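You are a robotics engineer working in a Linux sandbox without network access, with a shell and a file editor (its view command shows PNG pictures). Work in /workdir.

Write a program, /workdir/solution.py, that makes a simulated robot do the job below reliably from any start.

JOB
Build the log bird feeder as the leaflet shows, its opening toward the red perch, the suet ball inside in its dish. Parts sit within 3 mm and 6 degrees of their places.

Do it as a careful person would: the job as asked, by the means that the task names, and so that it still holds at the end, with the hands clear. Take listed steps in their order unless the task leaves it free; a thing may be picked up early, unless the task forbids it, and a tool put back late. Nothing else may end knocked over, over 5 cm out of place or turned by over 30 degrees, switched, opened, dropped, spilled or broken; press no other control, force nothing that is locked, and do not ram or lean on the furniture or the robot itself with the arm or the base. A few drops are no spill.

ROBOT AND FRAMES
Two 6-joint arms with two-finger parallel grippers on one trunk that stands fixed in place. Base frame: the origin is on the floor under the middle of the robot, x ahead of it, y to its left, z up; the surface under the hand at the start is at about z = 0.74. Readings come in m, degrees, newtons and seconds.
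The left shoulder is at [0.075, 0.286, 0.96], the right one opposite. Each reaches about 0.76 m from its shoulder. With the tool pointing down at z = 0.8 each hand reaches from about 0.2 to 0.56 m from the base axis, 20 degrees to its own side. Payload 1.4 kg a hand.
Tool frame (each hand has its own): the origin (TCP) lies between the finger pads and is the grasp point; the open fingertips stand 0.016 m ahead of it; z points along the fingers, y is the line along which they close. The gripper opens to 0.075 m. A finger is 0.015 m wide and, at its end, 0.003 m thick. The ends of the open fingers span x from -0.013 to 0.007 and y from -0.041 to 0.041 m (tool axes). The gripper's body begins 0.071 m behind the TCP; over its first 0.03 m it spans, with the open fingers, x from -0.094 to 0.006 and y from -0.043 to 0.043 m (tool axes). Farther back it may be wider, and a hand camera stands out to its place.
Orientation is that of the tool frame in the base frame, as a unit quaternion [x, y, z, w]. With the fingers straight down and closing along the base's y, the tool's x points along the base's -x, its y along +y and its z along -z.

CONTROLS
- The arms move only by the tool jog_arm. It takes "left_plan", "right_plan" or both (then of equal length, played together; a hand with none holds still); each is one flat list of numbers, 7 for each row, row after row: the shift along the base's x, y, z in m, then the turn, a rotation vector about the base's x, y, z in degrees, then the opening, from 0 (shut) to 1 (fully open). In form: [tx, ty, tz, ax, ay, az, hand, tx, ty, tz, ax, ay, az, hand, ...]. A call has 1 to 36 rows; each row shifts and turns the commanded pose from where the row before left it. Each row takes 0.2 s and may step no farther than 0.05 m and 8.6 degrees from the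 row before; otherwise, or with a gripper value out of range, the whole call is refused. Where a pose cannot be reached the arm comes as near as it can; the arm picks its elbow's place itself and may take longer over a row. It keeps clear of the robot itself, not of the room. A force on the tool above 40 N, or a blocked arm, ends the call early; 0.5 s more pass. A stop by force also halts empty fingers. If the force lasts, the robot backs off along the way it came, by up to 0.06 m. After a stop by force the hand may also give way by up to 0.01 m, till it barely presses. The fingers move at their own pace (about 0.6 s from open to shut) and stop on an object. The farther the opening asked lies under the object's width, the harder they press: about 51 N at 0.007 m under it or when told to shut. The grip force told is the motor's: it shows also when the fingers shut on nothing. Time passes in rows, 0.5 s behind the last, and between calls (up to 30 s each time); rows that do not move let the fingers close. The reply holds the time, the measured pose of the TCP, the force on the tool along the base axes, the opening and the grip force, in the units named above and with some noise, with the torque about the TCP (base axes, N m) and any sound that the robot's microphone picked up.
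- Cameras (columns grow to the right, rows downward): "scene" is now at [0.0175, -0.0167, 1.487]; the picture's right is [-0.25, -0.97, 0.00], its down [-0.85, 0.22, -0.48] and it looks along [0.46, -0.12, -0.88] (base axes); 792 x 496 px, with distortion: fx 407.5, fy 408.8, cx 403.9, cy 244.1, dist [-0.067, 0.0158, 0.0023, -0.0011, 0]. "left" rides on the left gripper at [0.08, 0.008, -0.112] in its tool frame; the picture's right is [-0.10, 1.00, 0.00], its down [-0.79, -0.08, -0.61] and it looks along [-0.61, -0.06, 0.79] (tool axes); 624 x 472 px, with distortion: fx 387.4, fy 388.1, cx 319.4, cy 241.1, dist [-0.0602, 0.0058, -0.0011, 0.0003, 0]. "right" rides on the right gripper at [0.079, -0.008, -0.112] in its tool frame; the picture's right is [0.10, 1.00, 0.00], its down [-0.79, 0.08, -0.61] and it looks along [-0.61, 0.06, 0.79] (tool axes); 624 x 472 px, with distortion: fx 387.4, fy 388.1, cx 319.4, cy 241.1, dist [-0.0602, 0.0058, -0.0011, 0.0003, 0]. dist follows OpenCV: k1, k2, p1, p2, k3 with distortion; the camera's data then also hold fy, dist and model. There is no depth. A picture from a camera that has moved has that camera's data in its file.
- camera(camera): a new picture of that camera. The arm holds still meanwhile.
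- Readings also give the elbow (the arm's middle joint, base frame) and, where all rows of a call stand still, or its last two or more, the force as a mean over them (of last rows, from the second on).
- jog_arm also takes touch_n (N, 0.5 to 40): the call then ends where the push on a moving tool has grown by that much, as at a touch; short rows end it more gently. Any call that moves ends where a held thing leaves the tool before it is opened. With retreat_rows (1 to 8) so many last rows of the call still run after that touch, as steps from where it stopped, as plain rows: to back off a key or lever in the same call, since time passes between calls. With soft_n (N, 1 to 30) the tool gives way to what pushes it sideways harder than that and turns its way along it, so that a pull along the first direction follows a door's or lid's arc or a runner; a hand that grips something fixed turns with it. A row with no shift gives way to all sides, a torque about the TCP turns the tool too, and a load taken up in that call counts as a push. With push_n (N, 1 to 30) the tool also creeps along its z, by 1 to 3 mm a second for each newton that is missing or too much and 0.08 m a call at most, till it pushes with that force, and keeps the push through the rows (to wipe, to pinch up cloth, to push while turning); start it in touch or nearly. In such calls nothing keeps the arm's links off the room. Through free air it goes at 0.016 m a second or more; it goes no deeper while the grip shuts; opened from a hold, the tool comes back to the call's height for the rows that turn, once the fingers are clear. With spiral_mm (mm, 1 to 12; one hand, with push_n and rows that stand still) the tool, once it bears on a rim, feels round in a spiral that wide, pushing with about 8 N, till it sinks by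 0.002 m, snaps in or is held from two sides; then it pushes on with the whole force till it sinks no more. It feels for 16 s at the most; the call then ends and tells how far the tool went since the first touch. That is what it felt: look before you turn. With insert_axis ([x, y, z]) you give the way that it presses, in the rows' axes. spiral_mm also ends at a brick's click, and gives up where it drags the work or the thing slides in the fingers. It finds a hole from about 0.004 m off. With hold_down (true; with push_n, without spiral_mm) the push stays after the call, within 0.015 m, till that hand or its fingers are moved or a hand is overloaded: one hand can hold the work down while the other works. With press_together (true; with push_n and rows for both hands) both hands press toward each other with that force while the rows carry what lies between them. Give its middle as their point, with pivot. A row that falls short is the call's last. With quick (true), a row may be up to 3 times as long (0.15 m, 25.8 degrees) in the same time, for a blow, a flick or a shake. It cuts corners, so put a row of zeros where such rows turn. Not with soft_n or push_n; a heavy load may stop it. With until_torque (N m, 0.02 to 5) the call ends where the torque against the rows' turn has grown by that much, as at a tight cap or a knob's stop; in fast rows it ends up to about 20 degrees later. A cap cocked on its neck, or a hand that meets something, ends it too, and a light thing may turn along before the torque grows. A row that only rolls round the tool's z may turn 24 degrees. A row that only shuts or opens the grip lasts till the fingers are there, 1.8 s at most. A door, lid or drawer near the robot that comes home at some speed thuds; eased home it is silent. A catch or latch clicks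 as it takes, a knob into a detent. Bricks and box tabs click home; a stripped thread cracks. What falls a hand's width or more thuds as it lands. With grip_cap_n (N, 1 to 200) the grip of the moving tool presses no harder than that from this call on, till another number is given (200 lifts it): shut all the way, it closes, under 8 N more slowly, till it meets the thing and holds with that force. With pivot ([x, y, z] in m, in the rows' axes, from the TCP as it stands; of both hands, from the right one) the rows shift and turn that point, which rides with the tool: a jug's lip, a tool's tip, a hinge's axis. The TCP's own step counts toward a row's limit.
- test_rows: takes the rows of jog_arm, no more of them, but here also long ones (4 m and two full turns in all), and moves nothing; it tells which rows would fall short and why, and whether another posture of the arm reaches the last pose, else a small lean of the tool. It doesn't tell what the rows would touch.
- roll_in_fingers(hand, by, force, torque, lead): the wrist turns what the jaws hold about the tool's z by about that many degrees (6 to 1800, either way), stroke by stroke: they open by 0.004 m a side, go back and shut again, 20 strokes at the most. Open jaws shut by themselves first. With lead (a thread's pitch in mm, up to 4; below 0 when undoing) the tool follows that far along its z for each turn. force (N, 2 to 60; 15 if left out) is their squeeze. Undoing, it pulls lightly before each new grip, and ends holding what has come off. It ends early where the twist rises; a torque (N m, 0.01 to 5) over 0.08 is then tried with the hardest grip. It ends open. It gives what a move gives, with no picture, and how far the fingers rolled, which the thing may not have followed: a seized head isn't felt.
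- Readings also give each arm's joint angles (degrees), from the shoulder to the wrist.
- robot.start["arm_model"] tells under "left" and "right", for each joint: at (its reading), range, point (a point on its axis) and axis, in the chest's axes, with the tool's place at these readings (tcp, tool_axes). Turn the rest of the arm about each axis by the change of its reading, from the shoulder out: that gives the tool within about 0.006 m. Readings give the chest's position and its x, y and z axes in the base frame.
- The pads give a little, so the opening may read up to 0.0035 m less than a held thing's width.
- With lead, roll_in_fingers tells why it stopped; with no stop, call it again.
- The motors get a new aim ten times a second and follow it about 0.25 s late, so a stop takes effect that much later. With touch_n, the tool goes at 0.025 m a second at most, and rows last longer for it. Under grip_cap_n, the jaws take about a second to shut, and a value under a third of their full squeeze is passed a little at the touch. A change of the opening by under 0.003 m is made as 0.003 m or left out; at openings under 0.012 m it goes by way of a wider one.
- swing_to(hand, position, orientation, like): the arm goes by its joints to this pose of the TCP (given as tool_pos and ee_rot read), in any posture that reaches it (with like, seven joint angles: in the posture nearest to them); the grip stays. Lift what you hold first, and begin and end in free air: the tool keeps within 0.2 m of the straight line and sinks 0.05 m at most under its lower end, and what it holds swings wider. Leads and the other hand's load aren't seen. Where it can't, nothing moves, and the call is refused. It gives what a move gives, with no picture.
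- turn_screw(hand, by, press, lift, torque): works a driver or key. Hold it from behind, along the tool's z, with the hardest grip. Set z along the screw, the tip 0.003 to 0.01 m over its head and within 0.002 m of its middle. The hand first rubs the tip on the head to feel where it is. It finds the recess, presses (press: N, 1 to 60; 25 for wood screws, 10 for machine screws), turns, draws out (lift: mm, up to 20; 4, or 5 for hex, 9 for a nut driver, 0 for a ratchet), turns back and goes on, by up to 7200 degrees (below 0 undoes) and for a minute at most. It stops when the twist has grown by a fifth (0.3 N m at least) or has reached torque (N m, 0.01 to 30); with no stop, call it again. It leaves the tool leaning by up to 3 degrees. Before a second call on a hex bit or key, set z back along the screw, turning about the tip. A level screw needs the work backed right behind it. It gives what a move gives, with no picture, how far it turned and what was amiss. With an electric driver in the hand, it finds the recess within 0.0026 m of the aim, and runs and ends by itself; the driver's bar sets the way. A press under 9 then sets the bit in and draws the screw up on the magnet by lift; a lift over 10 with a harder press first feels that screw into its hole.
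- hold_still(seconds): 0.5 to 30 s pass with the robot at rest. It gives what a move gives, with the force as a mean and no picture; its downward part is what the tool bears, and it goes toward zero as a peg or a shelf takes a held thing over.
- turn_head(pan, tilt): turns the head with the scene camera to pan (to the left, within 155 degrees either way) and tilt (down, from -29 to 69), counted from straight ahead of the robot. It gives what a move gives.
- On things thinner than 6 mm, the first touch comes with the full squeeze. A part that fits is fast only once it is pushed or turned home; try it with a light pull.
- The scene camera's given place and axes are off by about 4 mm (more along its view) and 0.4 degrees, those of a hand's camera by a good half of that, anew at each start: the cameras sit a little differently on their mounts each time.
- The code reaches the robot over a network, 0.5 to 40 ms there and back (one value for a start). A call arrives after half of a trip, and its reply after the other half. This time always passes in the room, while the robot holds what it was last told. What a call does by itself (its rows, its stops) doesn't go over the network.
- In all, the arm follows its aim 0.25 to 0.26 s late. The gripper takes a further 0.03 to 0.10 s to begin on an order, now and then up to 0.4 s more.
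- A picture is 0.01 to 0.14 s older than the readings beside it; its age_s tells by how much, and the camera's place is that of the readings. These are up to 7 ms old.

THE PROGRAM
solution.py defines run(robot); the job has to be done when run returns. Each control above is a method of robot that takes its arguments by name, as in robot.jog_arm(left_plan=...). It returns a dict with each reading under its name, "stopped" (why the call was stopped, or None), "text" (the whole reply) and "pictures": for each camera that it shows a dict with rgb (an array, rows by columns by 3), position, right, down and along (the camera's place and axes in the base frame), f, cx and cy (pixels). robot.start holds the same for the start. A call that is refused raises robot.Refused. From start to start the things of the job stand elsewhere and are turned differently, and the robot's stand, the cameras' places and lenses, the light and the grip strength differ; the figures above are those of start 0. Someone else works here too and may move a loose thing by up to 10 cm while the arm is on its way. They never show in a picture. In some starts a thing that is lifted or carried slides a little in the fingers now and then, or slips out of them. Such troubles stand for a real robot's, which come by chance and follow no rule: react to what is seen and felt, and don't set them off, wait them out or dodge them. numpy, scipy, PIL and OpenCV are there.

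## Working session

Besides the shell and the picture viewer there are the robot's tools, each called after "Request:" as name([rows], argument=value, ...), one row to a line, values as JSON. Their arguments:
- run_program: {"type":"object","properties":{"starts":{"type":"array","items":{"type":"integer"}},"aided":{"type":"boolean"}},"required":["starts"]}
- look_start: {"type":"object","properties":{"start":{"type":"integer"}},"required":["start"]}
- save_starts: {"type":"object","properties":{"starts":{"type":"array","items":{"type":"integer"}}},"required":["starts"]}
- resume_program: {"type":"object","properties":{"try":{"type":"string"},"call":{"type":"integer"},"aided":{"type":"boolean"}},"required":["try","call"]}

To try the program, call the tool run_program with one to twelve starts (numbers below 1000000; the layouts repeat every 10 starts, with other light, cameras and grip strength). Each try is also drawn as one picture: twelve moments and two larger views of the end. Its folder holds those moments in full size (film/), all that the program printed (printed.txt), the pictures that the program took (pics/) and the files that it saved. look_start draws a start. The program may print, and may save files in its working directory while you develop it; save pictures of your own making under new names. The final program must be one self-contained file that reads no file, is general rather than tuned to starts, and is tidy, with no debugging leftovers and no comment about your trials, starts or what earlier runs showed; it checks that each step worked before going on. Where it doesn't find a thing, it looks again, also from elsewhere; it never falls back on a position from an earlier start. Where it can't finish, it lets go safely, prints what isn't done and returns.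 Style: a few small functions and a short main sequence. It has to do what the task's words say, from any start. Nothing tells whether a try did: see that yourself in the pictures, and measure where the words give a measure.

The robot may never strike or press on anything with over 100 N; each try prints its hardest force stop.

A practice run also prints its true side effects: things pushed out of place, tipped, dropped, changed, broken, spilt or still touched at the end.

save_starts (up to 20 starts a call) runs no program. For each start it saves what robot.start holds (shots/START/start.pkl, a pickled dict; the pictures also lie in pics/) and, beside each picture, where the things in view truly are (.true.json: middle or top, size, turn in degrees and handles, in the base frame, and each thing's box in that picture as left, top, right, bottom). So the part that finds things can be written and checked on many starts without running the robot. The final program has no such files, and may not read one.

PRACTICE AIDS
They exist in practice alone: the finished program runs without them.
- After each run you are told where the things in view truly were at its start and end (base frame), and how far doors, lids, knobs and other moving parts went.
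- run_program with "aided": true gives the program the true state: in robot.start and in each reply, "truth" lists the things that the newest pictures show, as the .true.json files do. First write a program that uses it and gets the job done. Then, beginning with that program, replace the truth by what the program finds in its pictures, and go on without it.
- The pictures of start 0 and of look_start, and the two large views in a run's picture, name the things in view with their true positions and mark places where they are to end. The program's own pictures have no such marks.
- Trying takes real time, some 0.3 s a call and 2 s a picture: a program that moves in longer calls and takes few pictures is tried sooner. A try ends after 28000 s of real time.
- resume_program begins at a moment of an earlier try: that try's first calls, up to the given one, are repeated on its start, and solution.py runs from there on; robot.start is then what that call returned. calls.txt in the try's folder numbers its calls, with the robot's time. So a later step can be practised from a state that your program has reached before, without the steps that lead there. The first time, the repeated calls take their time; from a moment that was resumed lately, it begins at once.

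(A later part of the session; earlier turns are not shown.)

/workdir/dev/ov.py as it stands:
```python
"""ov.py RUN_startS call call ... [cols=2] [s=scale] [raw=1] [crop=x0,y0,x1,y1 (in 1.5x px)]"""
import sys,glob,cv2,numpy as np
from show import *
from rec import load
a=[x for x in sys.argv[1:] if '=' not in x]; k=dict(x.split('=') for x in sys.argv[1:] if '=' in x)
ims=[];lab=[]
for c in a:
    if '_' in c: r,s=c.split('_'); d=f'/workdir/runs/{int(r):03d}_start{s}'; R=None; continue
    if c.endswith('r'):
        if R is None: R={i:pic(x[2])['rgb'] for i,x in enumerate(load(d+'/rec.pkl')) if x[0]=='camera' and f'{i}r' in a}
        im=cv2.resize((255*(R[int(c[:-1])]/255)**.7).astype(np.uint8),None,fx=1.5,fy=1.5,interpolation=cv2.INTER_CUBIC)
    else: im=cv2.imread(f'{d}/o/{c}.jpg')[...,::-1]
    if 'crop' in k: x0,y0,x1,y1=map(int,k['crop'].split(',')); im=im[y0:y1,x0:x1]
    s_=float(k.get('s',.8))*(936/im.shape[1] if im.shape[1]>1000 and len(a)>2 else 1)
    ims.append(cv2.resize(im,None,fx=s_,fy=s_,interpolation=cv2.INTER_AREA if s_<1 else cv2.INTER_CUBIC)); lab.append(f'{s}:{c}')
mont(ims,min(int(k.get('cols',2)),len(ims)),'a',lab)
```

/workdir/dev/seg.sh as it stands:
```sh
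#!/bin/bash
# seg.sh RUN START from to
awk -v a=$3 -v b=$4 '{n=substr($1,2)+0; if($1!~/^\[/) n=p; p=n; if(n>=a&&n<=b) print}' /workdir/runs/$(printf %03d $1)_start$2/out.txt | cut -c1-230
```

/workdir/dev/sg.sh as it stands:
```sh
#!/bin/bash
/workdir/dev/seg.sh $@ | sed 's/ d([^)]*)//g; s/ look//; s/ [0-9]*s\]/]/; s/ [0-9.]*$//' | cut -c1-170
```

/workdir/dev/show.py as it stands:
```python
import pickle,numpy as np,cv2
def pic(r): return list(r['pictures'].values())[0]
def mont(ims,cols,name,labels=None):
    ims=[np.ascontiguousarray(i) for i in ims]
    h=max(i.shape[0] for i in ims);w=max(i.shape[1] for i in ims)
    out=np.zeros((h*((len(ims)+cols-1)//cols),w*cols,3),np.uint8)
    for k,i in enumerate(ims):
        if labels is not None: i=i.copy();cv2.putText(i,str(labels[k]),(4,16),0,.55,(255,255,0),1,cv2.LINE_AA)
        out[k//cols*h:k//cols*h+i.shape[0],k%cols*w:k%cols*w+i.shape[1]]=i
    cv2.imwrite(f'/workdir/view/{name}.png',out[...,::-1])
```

Request:
run_program(starts=[8000,8001,8002,8003,8004,8005,8006,8007,8008,8009,8012,8016])

```text
start 8000: the program ran to its end; ended at 1408 s after 747 calls; force stops 0; side effects: none; picture: runs/034_start8000/film.png
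truly, at the start (base frame, m): pale cross log middle [0.647, -0.247, 0.756], turned -61.0 degrees; pale cross log middle [0.335, -0.08, 0.756], turned 2.0 degrees; pale cross log middle [0.389, 0.029, 0.756], turned -17.0 degrees; pale cross log middle [0.503, 0.221, 0.756], turned 2.0 degrees; long log middle [0.504, -0.393, 0.756], turned 11.0 degrees; long log middle [0.246, -0.298, 0.756], turned -100.0 degrees; long log middle [0.384, -0.454, 0.756], turned -6.0 degrees; corner stub middle [0.496, -0.58, 0.756], turned 37.0 degrees; corner stub middle [0.41, -0.555, 0.756], turned 118.0 degrees; pale gable middle [0.571, 0.071, 0.764], turned -81.0 degrees; pale gable middle [0.675, 0.045, 0.764], turned -91.0 degrees; dark ridge beam middle [0.525, -0.502, 0.762], turned 0.0 degrees; shingle roof panel middle [0.352, 0.196, 0.75], turned -78.0 degrees; shingle roof panel middle [0.554, -0.671, 0.75], turned -178.0 degrees; red bell turret middle [0.724, -0.537, 0.773], turned 122.0 degrees; green feed dish middle [0.65, -0.097, 0.75], turned -168.0 degrees
truly, at the end (base frame, m): pale cross log middle [0.504, -0.266, 0.825], turned 0.0 degrees; pale cross log middle [0.504, -0.136, 0.789], turned 0.0 degrees; pale cross log middle [0.504, -0.266, 0.789], turned 0.0 degrees; pale cross log middle [0.504, -0.136, 0.825], turned -1.0 degrees; long log middle [0.549, -0.201, 0.807], turned 90.0 degrees; long log middle [0.46, -0.2, 0.843], turned 90.0 degrees; long log middle [0.55, -0.201, 0.843], turned 90.0 degrees; corner stub middle [0.459, -0.136, 0.807], turned -89.0 degrees; pale gable middle [0.504, -0.135, 0.869], turned 0.0 degrees; pale gable middle [0.505, -0.265, 0.869], turned 0.0 degrees; dark ridge beam middle [0.505, -0.2, 0.9], turned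 90.0 degrees; shingle roof panel middle [0.559, -0.201, 0.882], turned 90.0 degrees; shingle roof panel middle [0.45, -0.201, 0.882], turned -90.0 degrees; red bell turret middle [0.505, -0.201, 0.941], turned -90.0 degrees
Trouble: the right arm cannot get there
Trouble: the right hand does not come to its place
Trouble: the turret has slipped out of the fingers

start 8001: the program ran to its end; ended at 1539 s after 831 calls; force stops 0; side effects: none; picture: runs/034_start8001/film.png
truly, at the start (base frame, m): pale cross log middle [0.47, -0.042, 0.756], turned -6.0 degrees; pale cross log middle [0.467, 0.004, 0.756], turned 0.0 degrees; pale cross log middle [0.341, 0.066, 0.756], turned -17.0 degrees; pale cross log middle [0.494, 0.082, 0.756], turned -32.0 degrees; long log middle [0.486, -0.356, 0.756], turned 1.0 degrees; long log middle [0.497, -0.395, 0.756], turned 2.0 degrees; long log middle [0.439, -0.437, 0.756], turned 179.0 degrees; corner stub middle [0.399, -0.546, 0.756], turned -52.0 degrees; corner stub middle [0.662, -0.576, 0.756], turned 163.0 degrees; pale gable middle [0.616, 0.089, 0.764], turned -93.0 degrees; pale gable middle [0.752, 0.127, 0.764], turned -6.0 degrees; dark ridge beam middle [0.453, -0.48, 0.762], turned 3.0 degrees; shingle roof panel middle [0.548, 0.268, 0.75], turned 153.0 degrees; shingle roof panel middle [0.572, -0.682, 0.75], turned -165.0 degrees; red bell turret middle [0.649, -0.329, 0.773], turned -79.0 degrees; green feed dish middle [0.655, -0.034, 0.75], turned -78.0 degrees
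truly, at the end (base frame, m): pale cross log middle [0.505, -0.135, 0.825], turned -1.0 degrees; pale cross log middle [0.505, -0.265, 0.825], turned -1.0 degrees; pale cross log middle [0.505, -0.266, 0.789], turned 0.0 degrees; pale cross log middle [0.505, -0.135, 0.789], turned 0.0 degrees; long log middle [0.46, -0.2, 0.843], turned 90.0 degrees; long log middle [0.55, -0.201, 0.843], turned 90.0 degrees; long log middle [0.55, -0.201, 0.807], turned -90.0 degrees; corner stub middle [0.46, -0.135, 0.807], turned 90.0 degrees; pale gable middle [0.505, -0.266, 0.869], turned 179.0 degrees; pale gable middle [0.506, -0.136, 0.869], turned -1.0 degrees; dark ridge beam middle [0.505, -0.201, 0.9], turned -90.0 degrees; shingle roof panel middle [0.56, -0.202, 0.882], turned 90.0 degrees; shingle roof panel middle [0.45, -0.201, 0.882], turned -90.0 degrees; red bell turret middle [0.505, -0.201, 0.941], turned 90.0 degrees
Trouble: the turret has slipped out of the fingers
Trouble: the turret cannot be brought to its place as it is held
Trouble: the turret does not go into its seat

start 8002: the program ran to its end; ended at 985 s after 546 calls; force stops 0; side effects: none; picture: runs/034_start8002/film.png
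truly, at the start (base frame, m): pale cross log middle [0.362, -0.058, 0.756], turned -109.0 degrees; pale cross log middle [0.453, 0.165, 0.756], turned 8.0 degrees; pale cross log middle [0.402, 0.546, 0.756], turned -14.0 degrees; pale cross log middle [0.267, 0.232, 0.756], turned 133.0 degrees; long log middle [0.537, -0.148, 0.756], turned 1.0 degrees; long log middle [0.525, -0.186, 0.756], turned -2.0 degrees; long log middle [0.466, -0.54, 0.756], turned -171.0 degrees; corner stub middle [0.246, -0.252, 0.756], turned 153.0 degrees; corner stub middle [0.263, -0.1, 0.756], turned 90.0 degrees; pale gable middle [0.589, 0.303, 0.764], turned -96.0 degrees; pale gable middle [0.501, 0.307, 0.764], turned 124.0 degrees; dark ridge beam middle [0.543, -0.247, 0.762], turned 6.0 degrees; shingle roof panel middle [0.513, 0.434, 0.75], turned 0.0 degrees; shingle roof panel middle [0.464, -0.428, 0.75], turned -173.0 degrees; red bell turret middle [0.708, -0.268, 0.773], turned -37.0 degrees; green feed dish middle [0.622, 0.167, 0.75], turned 100.0 degrees
truly, at the end (base frame, m): pale cross log middle [0.505, -0.065, 0.789], turned -180.0 degrees; pale cross log middle [0.506, 0.065, 0.789], turned 0.0 degrees; pale cross log middle [0.507, 0.065, 0.825], turned 0.0 degrees; pale cross log middle [0.507, -0.064, 0.825], turned 0.0 degrees; long log middle [0.552, 0.0, 0.843], turned 90.0 degrees; long log middle [0.462, 0.0, 0.843], turned 90.0 degrees; long log middle [0.551, 0.0, 0.807], turned -90.0 degrees; corner stub middle [0.461, -0.065, 0.807], turned 90.0 degrees; corner stub middle [0.461, 0.065, 0.807], turned 90.0 degrees; pale gable middle [0.508, -0.065, 0.869], turned -180.0 degrees; pale gable middle [0.508, 0.065, 0.869], turned -180.0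 degrees; dark ridge beam middle [0.503, 0.0, 0.9], turned 90.0 degrees; shingle roof panel middle [0.513, 0.434, 0.75], turned 0.0 degrees; shingle roof panel middle [0.464, -0.428, 0.75], turned -173.0 degrees; red bell turret middle [0.708, -0.268, 0.773], turned -37.0 degrees; green feed dish middle [0.504, -0.002, 0.772], turned -46.0 degrees
Trouble: the ridge does not sit right
Trouble: the ridge cannot be grasped where it lies
Trouble: the ridge cannot be grasped where it lies
Trouble: the ridge cannot be grasped where it lies
Trouble: the ridge cannot be grasped where it lies
Trouble: the ridge cannot be grasped where it lies
Trouble: the ridge cannot be grasped where it lies
Trouble: the ridge cannot be grasped where it lies
Trouble: the ridge cannot be grasped where it lies
Trouble: the ridge cannot be grasped where it lies
Trouble: the ridge cannot be grasped where it lies
Trouble: the ridge cannot be grasped where it lies
Trouble: the ridge cannot be grasped where it lies
Trouble: the ridge cannot be grasped where it lies
Trouble: the ridge cannot be grasped where it lies
Trouble: the ridge cannot be grasped where it lies
Not done: ridge, roof, roof, turret

start 8003: the program ran to its end; ended at 1180 s after 646 calls; force stops 0; side effects: none; picture: runs/034_start8003/film.png
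truly, at the start (base frame, m): pale cross log middle [0.315, -0.173, 0.756], turned -144.0 degrees; pale cross log middle [0.503, -0.04, 0.756], turned -6.0 degrees; pale cross log middle [0.45, 0.055, 0.756], turned -14.0 degrees; pale cross log middle [0.465, 0.105, 0.756], turned 0.0 degrees; long log middle [0.317, -0.46, 0.756], turned 6.0 degrees; long log middle [0.514, -0.382, 0.756], turned 12.0 degrees; long log middle [0.691, -0.562, 0.756], turned 108.0 degrees; corner stub middle [0.404, -0.54, 0.756], turned -8.0 degrees; corner stub middle [0.541, -0.607, 0.756], turned -142.0 degrees; pale gable middle [0.601, 0.304, 0.764], turned 0.0 degrees; pale gable middle [0.637, 0.043, 0.764], turned 153.0 degrees; dark ridge beam middle [0.515, -0.5, 0.762], turned 0.0 degrees; shingle roof panel middle [0.502, 0.2, 0.75], turned 11.0 degrees; shingle roof panel middle [0.382, -0.668, 0.75], turned 149.0 degrees; red bell turret middle [0.309, -0.336, 0.773], turned 141.0 degrees; green feed dish middle [0.642, -0.221, 0.75], turned 154.0 degrees
truly, at the end (base frame, m): pale cross log middle [0.505, -0.135, 0.789], turned 180.0 degrees; pale cross log middle [0.505, -0.266, 0.825], turned 0.0 degrees; pale cross log middle [0.506, -0.135, 0.825], turned 0.0 degrees; pale cross log middle [0.506, -0.265, 0.789], turned 0.0 degrees; long log middle [0.55, -0.2, 0.843], turned -90.0 degrees; long log middle [0.551, -0.201, 0.807], turned 90.0 degrees; long log middle [0.461, -0.2, 0.843], turned -90.0 degrees; corner stub middle [0.46, -0.136, 0.807], turned 90.0 degrees; pale gable middle [0.505, -0.135, 0.869], turned 0.0 degrees; pale gable middle [0.506, -0.265, 0.869], turned -180.0 degrees; dark ridge beam middle [0.506, -0.2, 0.9], turned 91.0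 degrees; shingle roof panel middle [0.56, -0.2, 0.882], turned 90.0 degrees; shingle roof panel middle [0.451, -0.2, 0.882], turned -90.0 degrees; red bell turret middle [0.506, -0.199, 0.941], turned 90.0 degrees

start 8004: the program ran to its end; ended at 1309 s after 696 calls; force stops 0; side effects: none; picture: runs/034_start8004/film.png
truly, at the start (base frame, m): pale cross log middle [0.436, -0.011, 0.756], turned 26.0 degrees; pale cross log middle [0.405, 0.115, 0.756], turned 4.0 degrees; pale cross log middle [0.44, 0.064, 0.756], turned 1.0 degrees; pale cross log middle [0.707, 0.138, 0.756], turned -6.0 degrees; long log middle [0.521, -0.351, 0.756], turned 11.0 degrees; long log middle [0.5, -0.407, 0.756], turned 0.0 degrees; long log middle [0.476, -0.452, 0.756], turned -6.0 degrees; corner stub middle [0.46, -0.518, 0.756], turned 97.0 degrees; corner stub middle [0.54, -0.559, 0.756], turned 167.0 degrees; pale gable middle [0.598, -0.001, 0.764], turned -115.0 degrees; pale gable middle [0.549, 0.328, 0.764], turned 21.0 degrees; dark ridge beam middle [0.718, -0.449, 0.762], turned 6.0 degrees; shingle roof panel middle [0.52, 0.235, 0.75], turned 0.0 degrees; shingle roof panel middle [0.606, -0.66, 0.75], turned -170.0 degrees; red bell turret middle [0.632, -0.171, 0.773], turned -116.0 degrees; green feed dish middle [0.368, -0.139, 0.75], turned 14.0 degrees
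truly, at the end (base frame, m): pale cross log middle [0.504, -0.136, 0.789], turned 0.0 degrees; pale cross log middle [0.505, -0.265, 0.789], turned 0.0 degrees; pale cross log middle [0.505, -0.135, 0.825], turned 0.0 degrees; pale cross log middle [0.505, -0.265, 0.825], turned 0.0 degrees; long log middle [0.46, -0.199, 0.843], turned 90.0 degrees; long log middle [0.549, -0.2, 0.807], turned 90.0 degrees; long log middle [0.549, -0.2, 0.843], turned 90.0 degrees; corner stub middle [0.459, -0.135, 0.807], turned 90.0 degrees; pale gable middle [0.504, -0.135, 0.869], turned -180.0 degrees; pale gable middle [0.504, -0.265, 0.869], turned 0.0 degrees; dark ridge beam middle [0.504, -0.2, 0.9], turned -90.0 degrees; shingle roof panel middle [0.559, -0.2, 0.882], turned 90.0 degrees; shingle roof panel middle [0.449, -0.199, 0.882], turned -90.0 degrees; red bell turret middle [0.504, -0.2, 0.941], turned -90.0 degrees
Not done: a part seems to sit over 3 mm from its place

start 8005: the program ran to its end; ended at 1292 s after 648 calls; force stops 0; side effects: none; picture: runs/034_start8005/film.png
truly, at the start (base frame, m): pale cross log middle [0.477, -0.091, 0.756], turned 7.0 degrees; pale cross log middle [0.429, -0.012, 0.756], turned -2.0 degrees; pale cross log middle [0.487, 0.107, 0.756], turned -178.0 degrees; pale cross log middle [0.445, 0.052, 0.756], turned 11.0 degrees; long log middle [0.463, -0.396, 0.756], turned -2.0 degrees; long log middle [0.506, -0.44, 0.756], turned -2.0 degrees; long log middle [0.541, -0.49, 0.756], turned 0.0 degrees; corner stub middle [0.664, -0.687, 0.756], turned 47.0 degrees; corner stub middle [0.657, -0.329, 0.756], turned 44.0 degrees; pale gable middle [0.577, -0.004, 0.764], turned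 -92.0 degrees; pale gable middle [0.676, -0.037, 0.764], turned 85.0 degrees; dark ridge beam middle [0.474, -0.549, 0.762], turned 2.0 degrees; shingle roof panel middle [0.535, 0.231, 0.75], turned -20.0 degrees; shingle roof panel middle [0.421, -0.706, 0.75], turned -51.0 degrees; red bell turret middle [0.608, -0.618, 0.773], turned -34.0 degrees; green feed dish middle [0.351, -0.21, 0.75], turned 88.0 degrees
truly, at the end (base frame, m): pale cross log middle [0.505, -0.185, 0.825], turned 0.0 degrees; pale cross log middle [0.506, -0.315, 0.789], turned 0.0 degrees; pale cross log middle [0.506, -0.314, 0.825], turned -180.0 degrees; pale cross log middle [0.506, -0.185, 0.789], turned 0.0 degrees; long log middle [0.551, -0.249, 0.807], turned 90.0 degrees; long log middle [0.46, -0.25, 0.843], turned 90.0 degrees; long log middle [0.55, -0.249, 0.843], turned 90.0 degrees; corner stub middle [0.461, -0.185, 0.807], turned 90.0 degrees; pale gable middle [0.505, -0.184, 0.869], turned 0.0 degrees; pale gable middle [0.505, -0.314, 0.869], turned -1.0 degrees; dark ridge beam middle [0.504, -0.249, 0.9], turned 90.0 degrees; shingle roof panel middle [0.559, -0.25, 0.882], turned 90.0 degrees; shingle roof panel middle [0.45, -0.248, 0.882], turned -90.0 degrees; red bell turret middle [0.504, -0.249, 0.941], turned 90.0 degrees

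start 8006: the program ran to its end; ended at 1395 s after 725 calls; force stops 0; side effects: none; picture: runs/034_start8006/film.png
truly, at the start (base frame, m): pale cross log middle [0.398, -0.106, 0.756], turned 176.0 degrees; pale cross log middle [0.429, -0.059, 0.756], turned -7.0 degrees; pale cross log middle [0.256, -0.023, 0.756], turned -2.0 degrees; pale cross log middle [0.464, 0.014, 0.756], turned -159.0 degrees; long log middle [0.314, -0.576, 0.756], turned 100.0 degrees; long log middle [0.475, -0.462, 0.756], turned -2.0 degrees; long log middle [0.5, -0.5, 0.756], turned -1.0 degrees; corner stub middle [0.519, -0.579, 0.756], turned 19.0 degrees; corner stub middle [0.652, -0.433, 0.756], turned -58.0 degrees; pale gable middle [0.588, -0.011, 0.764], turned -91.0 degrees; pale gable middle [0.753, 0.006, 0.764], turned 1.0 degrees; dark ridge beam middle [0.522, -0.534, 0.762], turned 0.0 degrees; shingle roof panel middle [0.444, 0.222, 0.75], turned 147.0 degrees; shingle roof panel middle [0.545, -0.694, 0.75], turned -173.0 degrees; red bell turret middle [0.659, -0.495, 0.773], turned 74.0 degrees; green feed dish middle [0.649, -0.145, 0.75], turned -15.0 degrees
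truly, at the end (base frame, m): pale cross log middle [0.506, -0.186, 0.789], turned -180.0 degrees; pale cross log middle [0.506, -0.186, 0.825], turned 0.0 degrees; pale cross log middle [0.505, -0.315, 0.825], turned 0.0 degrees; pale cross log middle [0.504, -0.315, 0.789], turned -180.0 degrees; long log middle [0.55, -0.251, 0.807], turned 89.0 degrees; long log middle [0.46, -0.251, 0.843], turned -90.0 degrees; long log middle [0.55, -0.25, 0.843], turned -90.0 degrees; corner stub middle [0.461, -0.186, 0.807], turned 89.0 degrees; corner stub middle [0.459, -0.315, 0.807], turned 90.0 degrees; pale gable middle [0.505, -0.185, 0.869], turned 0.0 degrees; pale gable middle [0.506, -0.315, 0.869], turned 0.0 degrees; dark ridge beam middle [0.505, -0.251, 0.9], turned 91.0 degrees; shingle roof panel middle [0.56, -0.251, 0.882], turned 91.0 degrees; shingle roof panel middle [0.45, -0.252, 0.882], turned -89.0 degrees; red bell turret middle [0.505, -0.251, 0.941], turned 91.0 degrees
Trouble: what was taken for a cross is none

start 8007: the program ran to its end; ended at 1265 s after 668 calls; force stops 0; side effects: none; picture: runs/034_start8007/film.png
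truly, at the start (base frame, m): pale cross log middle [0.464, -0.038, 0.756], turned 176.0 degrees; pale cross log middle [0.453, 0.005, 0.756], turned 4.0 degrees; pale cross log middle [0.376, 0.06, 0.756], turned -10.0 degrees; pale cross log middle [0.521, 0.115, 0.756], turned -2.0 degrees; long log middle [0.509, -0.355, 0.756], turned 178.0 degrees; long log middle [0.298, -0.435, 0.756], turned -108.0 degrees; long log middle [0.442, -0.431, 0.756], turned -24.0 degrees; corner stub middle [0.593, -0.44, 0.756], turned -176.0 degrees; corner stub middle [0.412, -0.584, 0.756], turned -164.0 degrees; pale gable middle [0.773, 0.122, 0.764], turned 121.0 degrees; pale gable middle [0.663, 0.114, 0.764], turned -75.0 degrees; dark ridge beam middle [0.517, -0.509, 0.762], turned 4.0 degrees; shingle roof panel middle [0.481, 0.258, 0.75], turned 22.0 degrees; shingle roof panel middle [0.564, -0.693, 0.75], turned 161.0 degrees; red bell turret middle [0.656, -0.191, 0.773], turned 168.0 degrees; green feed dish middle [0.66, -0.03, 0.75], turned 108.0 degrees
truly, at the end (base frame, m): pale cross log middle [0.505, -0.265, 0.789], turned 180.0 degrees; pale cross log middle [0.505, -0.265, 0.825], turned 0.0 degrees; pale cross log middle [0.506, -0.135, 0.825], turned 0.0 degrees; pale cross log middle [0.505, -0.135, 0.789], turned 0.0 degrees; long log middle [0.46, -0.2, 0.843], turned -90.0 degrees; long log middle [0.55, -0.2, 0.807], turned -90.0 degrees; long log middle [0.55, -0.2, 0.843], turned -91.0 degrees; corner stub middle [0.46, -0.135, 0.807], turned -90.0 degrees; pale gable middle [0.505, -0.265, 0.869], turned 179.0 degrees; pale gable middle [0.505, -0.135, 0.869], turned -1.0 degrees; dark ridge beam middle [0.505, -0.2, 0.9], turned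 90.0 degrees; shingle roof panel middle [0.56, -0.201, 0.882], turned 90.0 degrees; shingle roof panel middle [0.45, -0.2, 0.882], turned -90.0 degrees; red bell turret middle [0.505, -0.199, 0.941], turned -180.0 degrees
Trouble: the dish is not where it was

start 8008: the program ran to its end; ended at 1459 s after 785 calls; force stops 0; side effects: none; picture: runs/034_start8008/film.png
truly, at the start (base frame, m): pale cross log middle [0.393, 0.007, 0.756], turned 0.0 degrees; pale cross log middle [0.465, 0.055, 0.756], turned -2.0 degrees; pale cross log middle [0.454, 0.107, 0.756], turned 6.0 degrees; pale cross log middle [0.408, 0.175, 0.756], turned -9.0 degrees; long log middle [0.655, -0.263, 0.756], turned 79.0 degrees; long log middle [0.465, -0.322, 0.756], turned -14.0 degrees; long log middle [0.53, -0.388, 0.756], turned -6.0 degrees; corner stub middle [0.45, -0.534, 0.756], turned -136.0 degrees; corner stub middle [0.328, -0.336, 0.756], turned 92.0 degrees; pale gable middle [0.594, 0.14, 0.764], turned -97.0 degrees; pale gable middle [0.739, 0.219, 0.764], turned -91.0 degrees; dark ridge beam middle [0.536, -0.445, 0.762], turned -2.0 degrees; shingle roof panel middle [0.47, 0.321, 0.75], turned 8.0 degrees; shingle roof panel middle [0.66, -0.627, 0.75], turned 171.0 degrees; red bell turret middle [0.527, -0.504, 0.773], turned -43.0 degrees; green feed dish middle [0.609, 0.016, 0.75], turned 72.0 degrees
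truly, at the end (base frame, m): pale cross log middle [0.505, -0.215, 0.789], turned 0.0 degrees; pale cross log middle [0.506, -0.084, 0.825], turned 0.0 degrees; pale cross log middle [0.505, -0.085, 0.789], turned 0.0 degrees; pale cross log middle [0.505, -0.215, 0.825], turned 0.0 degrees; long log middle [0.461, -0.15, 0.843], turned -90.0 degrees; long log middle [0.551, -0.15, 0.843], turned 90.0 degrees; long log middle [0.55, -0.15, 0.807], turned 90.0 degrees; corner stub middle [0.46, -0.085, 0.807], turned -90.0 degrees; pale gable middle [0.505, -0.085, 0.869], turned 0.0 degrees; pale gable middle [0.505, -0.215, 0.869], turned 0.0 degrees; dark ridge beam middle [0.505, -0.15, 0.9], turned 90.0 degrees; shingle roof panel middle [0.56, -0.151, 0.882], turned 90.0 degrees; shingle roof panel middle [0.45, -0.149, 0.882], turned -90.0 degrees; red bell turret middle [0.505, -0.15, 0.941], turned 0.0 degrees
Trouble: the cross has slipped out of the fingers
Trouble: the long is not where it was
Trouble: the ridge has slipped out of the fingers
Not done: a part seems to sit over 3 mm from its place

start 8009: the program ran to its end; ended at 1320 s after 713 calls; force stops 0; side effects: none; picture: runs/034_start8009/film.png
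truly, at the start (base frame, m): pale cross log middle [0.43, 0.004, 0.756], turned 1.0 degrees; pale cross log middle [0.351, -0.097, 0.756], turned -66.0 degrees; pale cross log middle [0.445, 0.11, 0.756], turned -3.0 degrees; pale cross log middle [0.404, 0.165, 0.756], turned -9.0 degrees; long log middle [0.438, -0.307, 0.756], turned -2.0 degrees; long log middle [0.41, -0.523, 0.756], turned -126.0 degrees; long log middle [0.542, -0.398, 0.756], turned -10.0 degrees; corner stub middle [0.559, -0.503, 0.756], turned -176.0 degrees; corner stub middle [0.658, -0.264, 0.756], turned 57.0 degrees; pale gable middle [0.471, 0.045, 0.764], turned 177.0 degrees; pale gable middle [0.632, 0.151, 0.764], turned 2.0 degrees; dark ridge beam middle [0.519, -0.346, 0.762], turned -2.0 degrees; shingle roof panel middle [0.496, 0.32, 0.75], turned -39.0 degrees; shingle roof panel middle [0.735, -0.604, 0.75], turned -144.0 degrees; red bell turret middle [0.635, -0.115, 0.773], turned -99.0 degrees; green feed dish middle [0.658, 0.013, 0.75], turned -102.0 degrees
truly, at the end (base frame, m): pale cross log middle [0.506, -0.215, 0.789], turned 0.0 degrees; pale cross log middle [0.506, -0.085, 0.789], turned 0.0 degrees; pale cross log middle [0.505, -0.085, 0.825], turned 0.0 degrees; pale cross log middle [0.506, -0.215, 0.825], turned 0.0 degrees; long log middle [0.46, -0.15, 0.843], turned 90.0 degrees; long log middle [0.55, -0.15, 0.807], turned -90.0 degrees; long log middle [0.55, -0.15, 0.843], turned 90.0 degrees; corner stub middle [0.461, -0.086, 0.807], turned -90.0 degrees; pale gable middle [0.505, -0.084, 0.869], turned 180.0 degrees; pale gable middle [0.505, -0.215, 0.869], turned -1.0 degrees; dark ridge beam middle [0.505, -0.15, 0.9], turned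 -90.0 degrees; shingle roof panel middle [0.56, -0.15, 0.882], turned 90.0 degrees; shingle roof panel middle [0.45, -0.149, 0.882], turned -90.0 degrees; red bell turret middle [0.505, -0.15, 0.941], turned -90.0 degrees
Trouble: the long is not where it was

start 8012: the program ran to its end; ended at 1279 s after 713 calls; force stops 0; side effects: none; picture: runs/034_start8012/film.png
truly, at the start (base frame, m): pale cross log middle [0.362, -0.057, 0.756], turned -109.0 degrees; pale cross log middle [0.453, 0.165, 0.756], turned 8.0 degrees; pale cross log middle [0.402, 0.547, 0.756], turned -14.0 degrees; pale cross log middle [0.267, 0.232, 0.756], turned 133.0 degrees; long log middle [0.537, -0.147, 0.756], turned 1.0 degrees; long log middle [0.525, -0.186, 0.756], turned -2.0 degrees; long log middle [0.466, -0.54, 0.756], turned -171.0 degrees; corner stub middle [0.247, -0.251, 0.756], turned 153.0 degrees; corner stub middle [0.263, -0.1, 0.756], turned 90.0 degrees; pale gable middle [0.588, 0.303, 0.764], turned -96.0 degrees; pale gable middle [0.501, 0.307, 0.764], turned 124.0 degrees; dark ridge beam middle [0.543, -0.247, 0.762], turned 6.0 degrees; shingle roof panel middle [0.513, 0.434, 0.75], turned 0.0 degrees; shingle roof panel middle [0.464, -0.428, 0.75], turned -173.0 degrees; red bell turret middle [0.708, -0.267, 0.773], turned -37.0 degrees; green feed dish middle [0.622, 0.167, 0.75], turned 100.0 degrees
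truly, at the end (base frame, m): pale cross log middle [0.505, 0.066, 0.789], turned 0.0 degrees; pale cross log middle [0.504, 0.066, 0.825], turned 0.0 degrees; pale cross log middle [0.505, -0.065, 0.789], turned 0.0 degrees; pale cross log middle [0.506, -0.064, 0.825], turned 0.0 degrees; long log middle [0.549, 0.002, 0.843], turned 91.0 degrees; long log middle [0.46, 0.001, 0.843], turned 91.0 degrees; long log middle [0.55, 0.001, 0.807], turned -90.0 degrees; corner stub middle [0.46, 0.066, 0.807], turned 90.0 degrees; pale gable middle [0.504, -0.064, 0.869], turned -179.0 degrees; pale gable middle [0.503, 0.066, 0.869], turned -179.0 degrees; dark ridge beam middle [0.503, 0.0, 0.9], turned 91.0 degrees; shingle roof panel middle [0.559, 0.001, 0.882], turned 91.0 degrees; shingle roof panel middle [0.449, 0.0, 0.882], turned -89.0 degrees; red bell turret middle [0.504, 0.0, 0.941], turned 180.0 degrees

start 8016: the program ran to its end; ended at 1366 s after 693 calls; force stops 0; side effects: none; picture: runs/034_start8016/film.png
truly, at the start (base frame, m): pale cross log middle [0.398, -0.106, 0.756], turned 176.0 degrees; pale cross log middle [0.429, -0.059, 0.756], turned -7.0 degrees; pale cross log middle [0.256, -0.023, 0.756], turned -2.0 degrees; pale cross log middle [0.464, 0.014, 0.756], turned -159.0 degrees; long log middle [0.314, -0.576, 0.756], turned 100.0 degrees; long log middle [0.475, -0.462, 0.756], turned -2.0 degrees; long log middle [0.5, -0.5, 0.756], turned -1.0 degrees; corner stub middle [0.519, -0.579, 0.756], turned 19.0 degrees; corner stub middle [0.652, -0.433, 0.756], turned -58.0 degrees; pale gable middle [0.588, -0.011, 0.764], turned -91.0 degrees; pale gable middle [0.753, 0.006, 0.764],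 turned 1.0 degrees; dark ridge beam middle [0.522, -0.534, 0.762], turned 0.0 degrees; shingle roof panel middle [0.444, 0.222, 0.75], turned 147.0 degrees; shingle roof panel middle [0.545, -0.694, 0.75], turned -173.0 degrees; red bell turret middle [0.659, -0.495, 0.773], turned 74.0 degrees; green feed dish middle [0.649, -0.145, 0.75], turned -15.0 degrees
truly, at the end (base frame, m): pale cross log middle [0.504, -0.185, 0.789], turned 180.0 degrees; pale cross log middle [0.504, -0.315, 0.789], turned 0.0 degrees; pale cross log middle [0.504, -0.185, 0.825], turned -180.0 degrees; pale cross log middle [0.504, -0.315, 0.825], turned -180.0 degrees; long log middle [0.549, -0.25, 0.807], turned -90.0 degrees; long log middle [0.549, -0.25, 0.843], turned 90.0 degrees; long log middle [0.459, -0.251, 0.843], turned -90.0 degrees; corner stub middle [0.459, -0.185, 0.807], turned 90.0 degrees; corner stub middle [0.459, -0.315, 0.807], turned 90.0 degrees; pale gable middle [0.505, -0.185, 0.869], turned 180.0 degrees; pale gable middle [0.505, -0.315, 0.869], turned 180.0 degrees; dark ridge beam middle [0.504, -0.25, 0.9], turned 90.0 degrees; shingle roof panel middle [0.559, -0.25, 0.882], turned 90.0 degrees; shingle roof panel middle [0.45, -0.251, 0.882], turned -89.0 degrees; red bell turret middle [0.504, -0.25, 0.941], turned 90.0 degrees
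Trouble: the ball is not where it was
```

```bash
cd /workdir/dev; cp -r ../src ../bak/src034; grep HOUSE ../runs/034_start8002/out.txt | cut -c1-220 | tail -8; bash sg.sh 34 8002 455 520 | grep -v "seats\|survey True" | cut -c1-200 | tail -42; for s in 8004 8008; do grep HOUSE ../runs/034_start$s/out.txt | tail -3 | sed 's/.*c7/c7/'; done; grep -c STRAIGHTEN ../runs/034_*/out.txt | cut -c18- | tr '\n' ' '
```

```text
[236 693s] HOUSE c2(0.5 0.0) c3(0.2 0.1) l4(1.2 -0.1) s5(1.1 0.6)
[265 761s] HOUSE c2(0.6 -0.1) c3(0.1 0.0) l4(1.1 -0.3) s5(1.2 0.8) s6(-0.1 0.7)
[297 863s] HOUSE c2(0.6 -0.0) c3(0.2 0.1) l4(0.9 -0.1) s5(0.9 0.7) s6(-0.0 0.6) c7(0.6 0.1)
[341 993s] HOUSE c2(0.8 -0.1) c3(0.2 -0.2) l4(1.0 -0.2) s5(1.0 0.7) s6(0.4 0.4) c7(0.9 0.0) c8(0.7 0.4)
[379 1123s] HOUSE c2(0.7 -0.2) c3(0.3 -0.2) l4(1.4 -0.1) s5(1.3 0.5) s6(1.0 0.4) c7(1.9 0.2) c8(1.6 0.9) l9(1.7 0.6)
[408 1214s] HOUSE c2(0.8 -0.0) c3(0.4 -0.1) l4(1.4 0.0) s5(1.8 0.4) s6(1.3 0.4) c7(1.6 0.3) c8(1.6 0.8) l9(1.6 0.8) l10(1.6 0.2)
[440 1305s] HOUSE c2(0.7 0.0) c3(0.5 -0.1) l4(1.1 0.2) s5(1.4 0.5) s6(1.5 0.4) c7(2.0 0.1) c8(1.8 0.7) l9(1.8 0.6) l10(2.4 0.1) g11(2.2 -0.0)
[477 1474s] HOUSE c2(0.7 -0.1) c3(0.3 0.0) l4(0.9 -0.0) s5(1.5 0.3) s6(1.4 0.4) c7(2.0 -0.1) c8(1.8 0.4) l9(1.7 0.1) l10(2.3 0.0) g11(2.1 -0.5) g12(2.9 -0.2)
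[457]   lr sup.43/.44 part.57/110,.27/60 pinch(-2.6 0.1 -3.6 -0.1 1.1 -0.0) err(-3.1 -1.9 43.0 -0.0 1.9 0.4) F(6 -7 -0)
[460]   lr sup.43/.44 part.57/109,.34/62 pinch(-2.6 0.1 -3.6 -0.1 1.1 0.0) err(-1.9 -2.4 16.0 0.0 -0.3 0.1) F(6 -6 0)
[463]   lr sup.43/.43 part.57/109,.33/62 pinch(-2.6 0.1 -3.6 -0.1 1.1 0.0) err(-0.7 -2.4 14.2 -0.1 -0.4 0.2) F(6 -7 -0)
[466]   lr sup.43/.45 part.57/109,.35/63 pinch(-2.6 0.1 -3.6 -0.1 1.1 0.0) err(-0.7 -0.2 18.0 -0.1 0.5 -0.1) F(5 -5 1)
[469]   lr sup.42/.44 part.54/105,.38/52 pinch(-2.4 0.1 -3.8 -0.1 1.2 0.0) err(-2.6 0.9 2.6 0.2 0.7 0.1) F(-2 0 2)
[471]   CHECK
[473]   lr sup.44/.44 part.74/83,.45/59 err(-2.8 0.0 0.4 -0.2 0.1 0.0) F(-6 7 -2)
[477]   lr sup.51/.44 part.61/64,.55/61 err(-2.9 0.3 0.2 0.1 0.0 -0.1) F(3 -2 0)
[477] HOUSE c2(0.7 -0.1) c3(0.3 0.0) l4(0.9 -0.0) s5(1.5 0.3) s6(1.4 0.4) c7(2.0 -0.1) c8(1.8 0.4) l9(1.7 0.1) l10(2.3 0.0) g11(2.1 -0.5) g12(2.9 -0.2)
[480] === STEP 13 ridge
[480] PICK ridge right (530 -238 764) tilt29 lean-0 c1.2 at(-10 0 17) w14 o27 mis0 q(7 40 105 3 -2 -3)
[482]   r sup.48 part.59/87 err(-21.5 0.7 -40.1 0.4 0.3 -0.3) F(-1 0 3)
[484]   r sup.53 part.57/98 err(1.1 0.4 -1.8 -0.0 0.1 0.4) F(0 0 2)
[486]   shut 13.3 54.3 F(-1 0 1)
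[488]   r sup.43 part.48/93 pinch(-0.1 -0.0 -0.1 0.1 0.3 -0.1) err(1.3 0.0 -1.8 -0.1 -0.2 0.1) F(1 1 -3)
[488] SEAT ridge right (505 -6 905) tilt29 lean0 q(29 51 47 63 25 56)
[492]   rl sup.54/.54 part.49/91,.60/74 pinch(1.6 0.0 -0.2 0.1 0.4 0.1) err(-1.1 4.3 45.4 0.3 -0.6 0.3) F(-4 -2 -0)
[495]   rl sup.55/.55 part.47/91,.64/77 pinch(1.5 0.0 -1.5 0.1 0.5 -0.0) err(-1.2 -6.7 16.5 0.5 -0.3 -0.0) F(7 4 0)
[498]   rl sup.54/.55 part.45/91,.63/77 pinch(1.4 0.0 -1.4 0.1 0.5 -0.0) err(-2.2 -6.6 20.1 -0.6 0.2 -0.2) F(7 5 1)
[501]   rl sup.54/.55 part.45/92,.61/77 pinch(1.0 0.0 -1.2 0.1 0.5 -0.0) err(-1.1 -2.4 18.6 -0.2 -0.2 -0.1) F(9 4 2)
[504]   rl sup.55/.54 part.44/82,.59/70 pinch(0.8 -0.1 -2.0 0.1 0.0 -0.0) err(0.4 -3.9 2.2 -0.2 -0.9 0.0) F(-4 -3 -2)
[506]   CHECK
[508]   rl sup.45/.49 part.25/93,.19/80 err(-0.4 1.3 0.0 -2.3 -0.7 -0.1) F(-4 -2 -0)
[511]   REFIT ridge (0.6 -8.4 4.1 -38.4 0.2 -1.9)
[511]   rl sup.53/.52 part.56/119,.52/65 err(0.4 -11.1 4.0 -39.0 -0.0 -0.1) F(5 3 1)
[514]   REFIT ridge (0.3 -16.7 8.3 -45.5 -0.1 0.2)
[514]   rl sup.54/.54 part.62/107,.59/78 err(0.5 -14.1 7.1 -48.2 -0.2 -0.1) F(-0 0 1)
[514] !! Trouble: the ridge does not sit right
c7(0.5 0.3) c8(0.1 0.1) l9(-0.3 0.4) l10(0.1 0.8) g11(0.2 -0.2) g12(-0.1 0.4) r13(0.3 -0.4) r14(-1.1 5.0)
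c7(0.3 0.1) c8(-0.4 0.2) l9(-0.1 0.3) l10(0.1 0.5) g11(-0.0 -0.5) g12(-0.2 1.1) r13(0.2 -0.6) r14(-0.7 5.7) r15(-0.6 0.5)
c7(0.5 0.4) c8(-0.0 0.1) l9(0.1 0.7) l10(0.4 0.7) g11(0.4 -0.1) g12(0.3 0.9) r13(0.1 -0.9) r14(-2.8 3.2) r15(-0.1 0.7) t16(1.0 0.0)
c7(0.9 0.3) c8(-1.3 -0.1) l9(1.0 -0.1) l10(0.8 0.2) g11(1.0 -1.1) g12(1.1 0.2) r13(1.6 -0.5) r14(1.9 -1.5) r15(0.9 0.6)
c7(0.9 0.4) c8(-2.1 -0.2) l9(0.9 0.0) l10(0.5 0.4) g11(0.9 -0.6) g12(1.2 0.3) r13(1.7 -0.1) r14(1.9 -1.1) r15(1.0 0.8) t16(1.5 0.7)
c7(4.6 -4.5) c8(1.0 -0.1) l9(0.9 0.7) l10(0.8 0.3) g11(-1.0 -3.1) g12(-0.2 -0.3) r13(0.1 0.6) r14(0.7 -0.7) r15(-0.5 0.1) t16(-0.1 0.5)
8000/out.txt:0 8001/out.txt:0 8002/out.txt:0 8003/out.txt:0 8004/out.txt:0 8005/out.txt:0 8006/out.txt:0 8007/out.txt:0 8008/out.txt:1 8009/out.txt:0 8012/out.txt:1 8016/out.txt:0 
```

```bash
cd /workdir/dev; export OMP_NUM_THREADS=1; bash sg.sh 34 8002 515 535 | grep -v "seats" | cut -c1-200 | head -14; python ov.py 34_8002 504 504b 508b 514 cols=2 s=0.65
```

```text
[521] survey False 18 gone [] new []
[523] survey False 18 gone [] new []
[525] survey False 18 gone [] new []
[528]   l sup.52 part.00/0 err(519.1 9.6 747.1 -37.5 -37.8 84.1) F(-6 3 -2)
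[530]   l sup.38 part.00/0 err(519.1 9.6 747.1 -37.5 -37.8 84.1) F(-6 6 -2)
[531]   LOCATE ridge ('(501 10 900)', 'up', '(-0.0 -0.8 0.6)', 'propped') 3s
[531] === STEP 13 ridge
[531] DRAG ridge left (501 10 900)
[531] !! Trouble: the ridge cannot be grasped where it lies
[532] survey True 19 gone [] new []
[532] === STEP 13 ridge
[532] DRAG ridge left (502 9 899)
[532] !! Trouble: the ridge cannot be grasped where it lies
[533] survey True 19 gone [] new []
```

View /workdir/view/a.png

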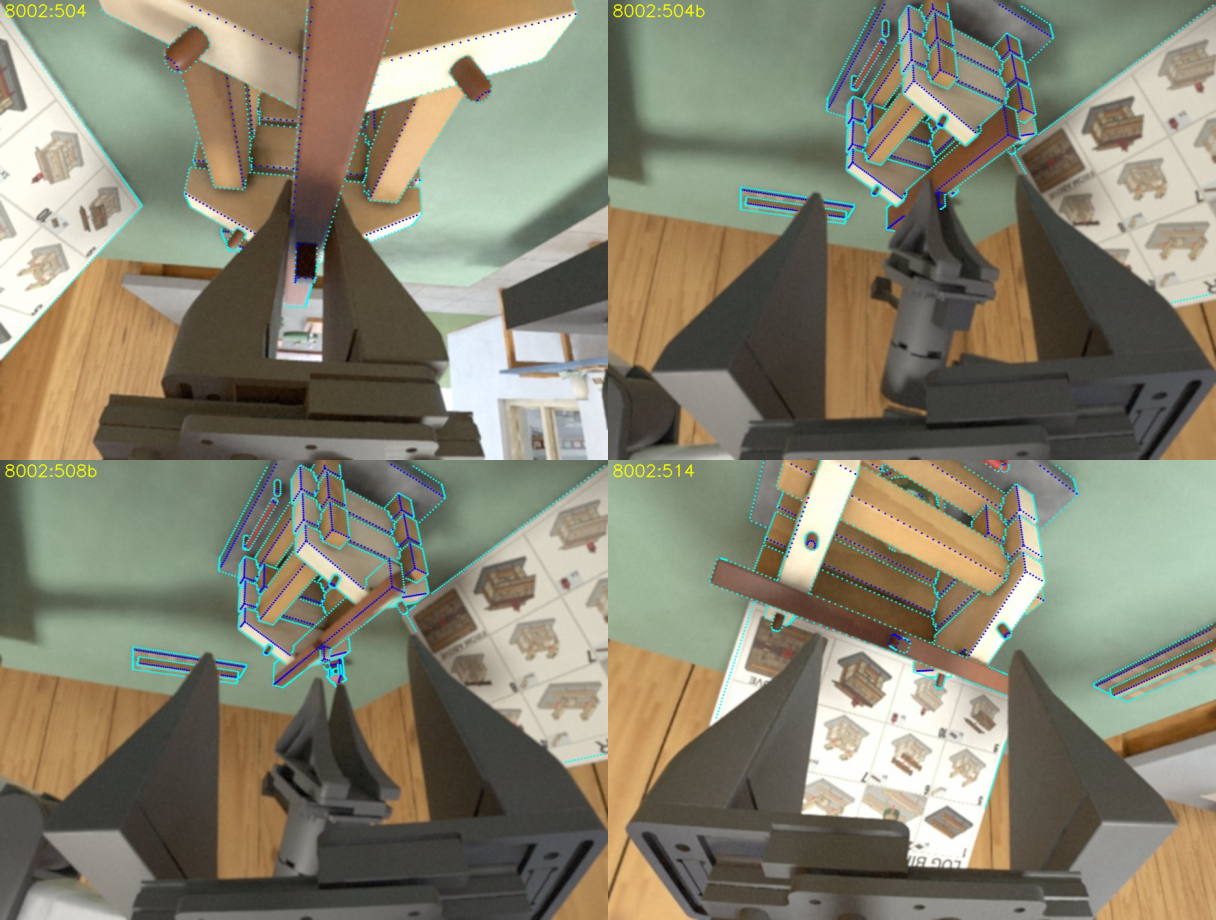

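```bash
cd /workdir; sed -n '/^def log/,/^SHAPES/p' src/b_shapes.py | head -60; grep -n '"ridge"\|"gable"' -A2 src/b_shapes.py | head -20; for d in runs/029_* runs/033_* runs/034_*; do echo "$(basename $d | cut -c10-) $(awk '/SEAT ridge/{f=1} f&&/CHECK/{print l; exit} {l=$0}' $d/out.txt | grep -o 'err.*) F' | cut -c4- | tr -d F) $(grep HOUSE $d/out.txt | grep -v r13 | tail -1 | sed 's/.*g11/g11/') -> $(grep HOUSE $d/out.txt | grep r13 | head -1 | sed 's/.*g11/g11/')"; done
```

```text
157:    "gable": gable_pieces(),
158:    "ridge": notched(DARK, 210, (-65, 65), 14, 30, above=0) + [(DARK, box(both(7.8), both(7.8), (30, 44)), 1.2)],
159-    "roof": roof_pieces(),
160-    "turret": turret_pieces(),
6000 (-0.1 -0.3 1.1 -0.1 0.0 -0.2)  g11(-0.0 -0.3) g12(0.3 -0.8) -> g11(0.5 -0.1) g12(0.5 -0.7) r13(0.8 -0.3)
6001 (1.6 -2.2 1.9 -0.7 -0.1 -0.0)  g11(2.0 1.8) g12(0.5 1.7) -> g11(1.9 1.4) g12(1.4 1.7) r13(1.8 1.9)
6002 (-0.5 -1.3 0.5 -0.2 -0.1 0.0)  g11(0.5 -0.7) g12(0.7 -0.3) -> g11(0.7 -1.2) g12(0.9 -0.3) r13(0.4 -1.0)
6003 (2.0 -1.5 -0.6 0.2 -0.1 -0.0)  g11(-0.1 -2.0) g12(-0.3 -1.0) -> g11(-0.7 -2.2) g12(-0.5 -1.1) r13(-1.4 -2.0)
6004 (0.6 0.3 -0.2 -0.1 0.2 -0.2)  g11(-0.3 -0.6) g12(0.7 -0.2) -> g11(0.2 -1.1) g12(0.7 -0.0) r13(0.2 -0.7)
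6005 (0.7 -0.0 -0.6 -0.3 0.1 0.0)  g11(0.9 -0.4) g12(0.8 -1.1) -> g11(0.5 -0.5) g12(1.0 -1.1) r13(0.7 -0.8)
6006 (-0.6 -0.7 1.7 -0.4 0.2 -0.1)  g11(1.2 -0.1) g12(-0.2 -1.0) -> g11(1.2 0.2) g12(0.2 -0.5) r13(0.9 -0.3)
6007 (0.3 -0.7 -1.3 0.2 0.2 -0.0)  g11(0.5 0.2) g12(0.6 -0.0) -> g11(0.2 -0.1) g12(0.5 0.0) r13(0.8 -0.4)
6008 (-0.3 -0.1 1.5 0.5 0.4 -0.1)  g11(0.1 0.5) g12(0.8 -0.4) -> g11(0.4 0.3) g12(1.0 -0.0) r13(-0.1 -0.2)
6009 (1.8 -0.1 -1.9 0.0 -0.3 -0.2)  g11(-0.2 -1.0) g12(0.4 -0.8) -> g11(0.1 -0.8) g12(0.0 -0.5) r13(0.2 -0.8)
6012 (-1.2 -2.9 3.6 -0.3 -0.3 -0.5)  g11(0.8 -0.1) g12(2.2 0.5) -> g11(2.8 -0.0) g12(3.0 0.6) r13(2.2 0.9)
6013 (-0.0 0.0 1.1 0.5 -0.1 0.1)  g11(-0.4 -0.3) g12(-0.1 -1.3) -> g11(-0.3 -0.4) g12(-0.0 -1.3) r13(0.1 -0.3)
7000 (0.2 0.4 1.6 0.1 0.4 -0.1)  g11(1.5 -0.4) g12(-0.2 0.4) -> g11(1.5 -0.4) g12(0.2 0.8) r13(1.0 0.2)
7001 (-0.1 -1.9 -0.1 -0.4 -0.1 0.4)  g11(2.1 0.5) g12(1.6 -0.7) -> g11(2.0 0.3) g12(1.9 -0.6) r13(2.2 -0.4)
7002 (-0.5 1.4 1.2 0.2 0.2 0.2)  g11(1.9 0.1) g12(1.0 0.4) -> g11(1.8 0.2) g12(1.3 0.6) r13(1.1 0.5)
7003 (-0.2 2.5 1.4 0.6 0.2 0.2)  g11(1.6 -0.2) g12(2.2 -0.1) -> g11(2.0 -0.3) g12(2.2 0.1) r13(1.6 0.2)
7004 (0.4 -2.6 -0.1 -0.1 -0.7 -0.0)  g11(2.4 -0.2) g12(1.9 -0.1) -> g11(2.5 -0.3) g12(2.3 0.3) r13(2.7 0.7)
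7005 (-0.8 -0.2 -1.6 0.1 0.2 0.1)  g11(0.9 0.5) g12(-0.0 -0.3) -> g11(0.5 0.2) g12(-0.0 -0.4) r13(0.5 -0.7)
7006   -> 
7007 (0.5 0.2 0.2 0.2 0.2 -0.3)  g11(-0.2 0.6) g12(-0.6 -0.6) -> g11(0.8 -0.1) g12(1.2 -0.4) r13(1.0 -0.3)
7008 (-0.8 -1.1 1.8 -0.2 0.1 -0.3)  g11(0.6 -0.7) g12(1.0 -0.6) -> g11(1.2 -0.4) g12(1.3 -0.2) r13(1.4 -0.5)
7009 (-0.2 0.2 0.0 0.0 0.1 0.0)  g11(0.2 0.2) g12(0.3 0.3) -> g11(0.3 0.1) g12(0.3 0.7) r13(-0.2 0.7)
7012 (0.6 0.0 0.7 -0.2 -0.8 -0.0)  g11(0.6 0.4) g12(0.8 0.7) -> g11(0.7 0.6) g12(0.7 0.6) r13(0.6 0.4)
7015 (-0.6 0.4 -0.9 -0.1 0.2 0.0)  g11(0.7 -0.7) g12(0.2 -0.8) -> g11(0.5 -0.5) g12(0.3 -0.8) r13(0.6 -0.4)
8000 (0.4 -0.2 -0.3 -0.0 -0.0 -0.1)  g11(0.4 -0.4) g12(-0.2 -0.4) -> g11(0.3 -0.3) g12(0.0 -0.0) r13(0.2 -0.4)
8001 (-0.7 0.9 -0.4 -0.1 -0.2 -0.3)  g11(0.6 0.5) g12(-0.3 0.0) -> g11(-0.2 0.6) g12(-0.8 0.3) r13(-0.7 0.1)
8002 (0.4 -3.9 2.2 -0.2 -0.9 0.0)  g11(2.1 -0.5) g12(2.9 -0.2) -> 
8003 (-1.0 0.1 0.7 0.2 0.4 0.2)  g11(1.2 -0.2) g12(0.4 -0.1) -> g11(1.1 -0.2) g12(0.4 0.1) r13(0.9 0.2)
8004 (-0.2 -0.6 0.0 -0.1 0.4 -0.2)  g11(0.9 0.6) g12(-0.1 0.4) -> g11(1.1 0.1) g12(0.0 0.4) r13(0.8 -0.2)
8005 (-0.2 0.3 2.9 0.4 0.3 0.1)  g11(-0.4 0.5) g12(-0.5 -0.4) -> g11(-0.1 0.2) g12(0.6 0.0) r13(0.3 -0.2)
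8006 (-0.1 0.9 2.3 0.5 0.3 -0.1)  g11(1.9 0.1) g12(-0.4 0.1) -> g11(1.8 0.4) g12(0.8 0.7) r13(1.1 -0.0)
8007 (-0.9 -0.7 -1.1 0.1 0.2 -0.0)  g11(1.0 0.8) g12(0.0 0.7) -> g11(0.4 1.2) g12(0.1 1.2) r13(-0.0 0.9)
8008 (0.6 -0.1 0.5 -0.0 -0.5 -0.2)  g11(0.3 -0.1) g12(1.2 0.4) -> g11(0.5 -0.1) g12(0.6 0.7) r13(0.8 0.2)
8009 (1.1 -0.0 0.3 0.2 0.2 -0.1)  g11(1.4 -0.4) g12(0.2 -1.3) -> g11(0.4 -0.2) g12(0.4 -1.1) r13(-0.3 -0.3)
8012 (0.3 2.7 -0.6 0.6 0.1 0.1)  g11(2.2 -0.3) g12(2.1 0.4) -> g11(2.3 -0.7) g12(2.3 0.2) r13(1.7 -0.5)
8016 (-0.6 -0.3 -0.9 0.1 0.2 -0.1)  g11(0.2 -0.4) g12(0.4 -0.2) -> g11(0.3 -0.1) g12(0.7 0.0) r13(0.4 0.5)
```

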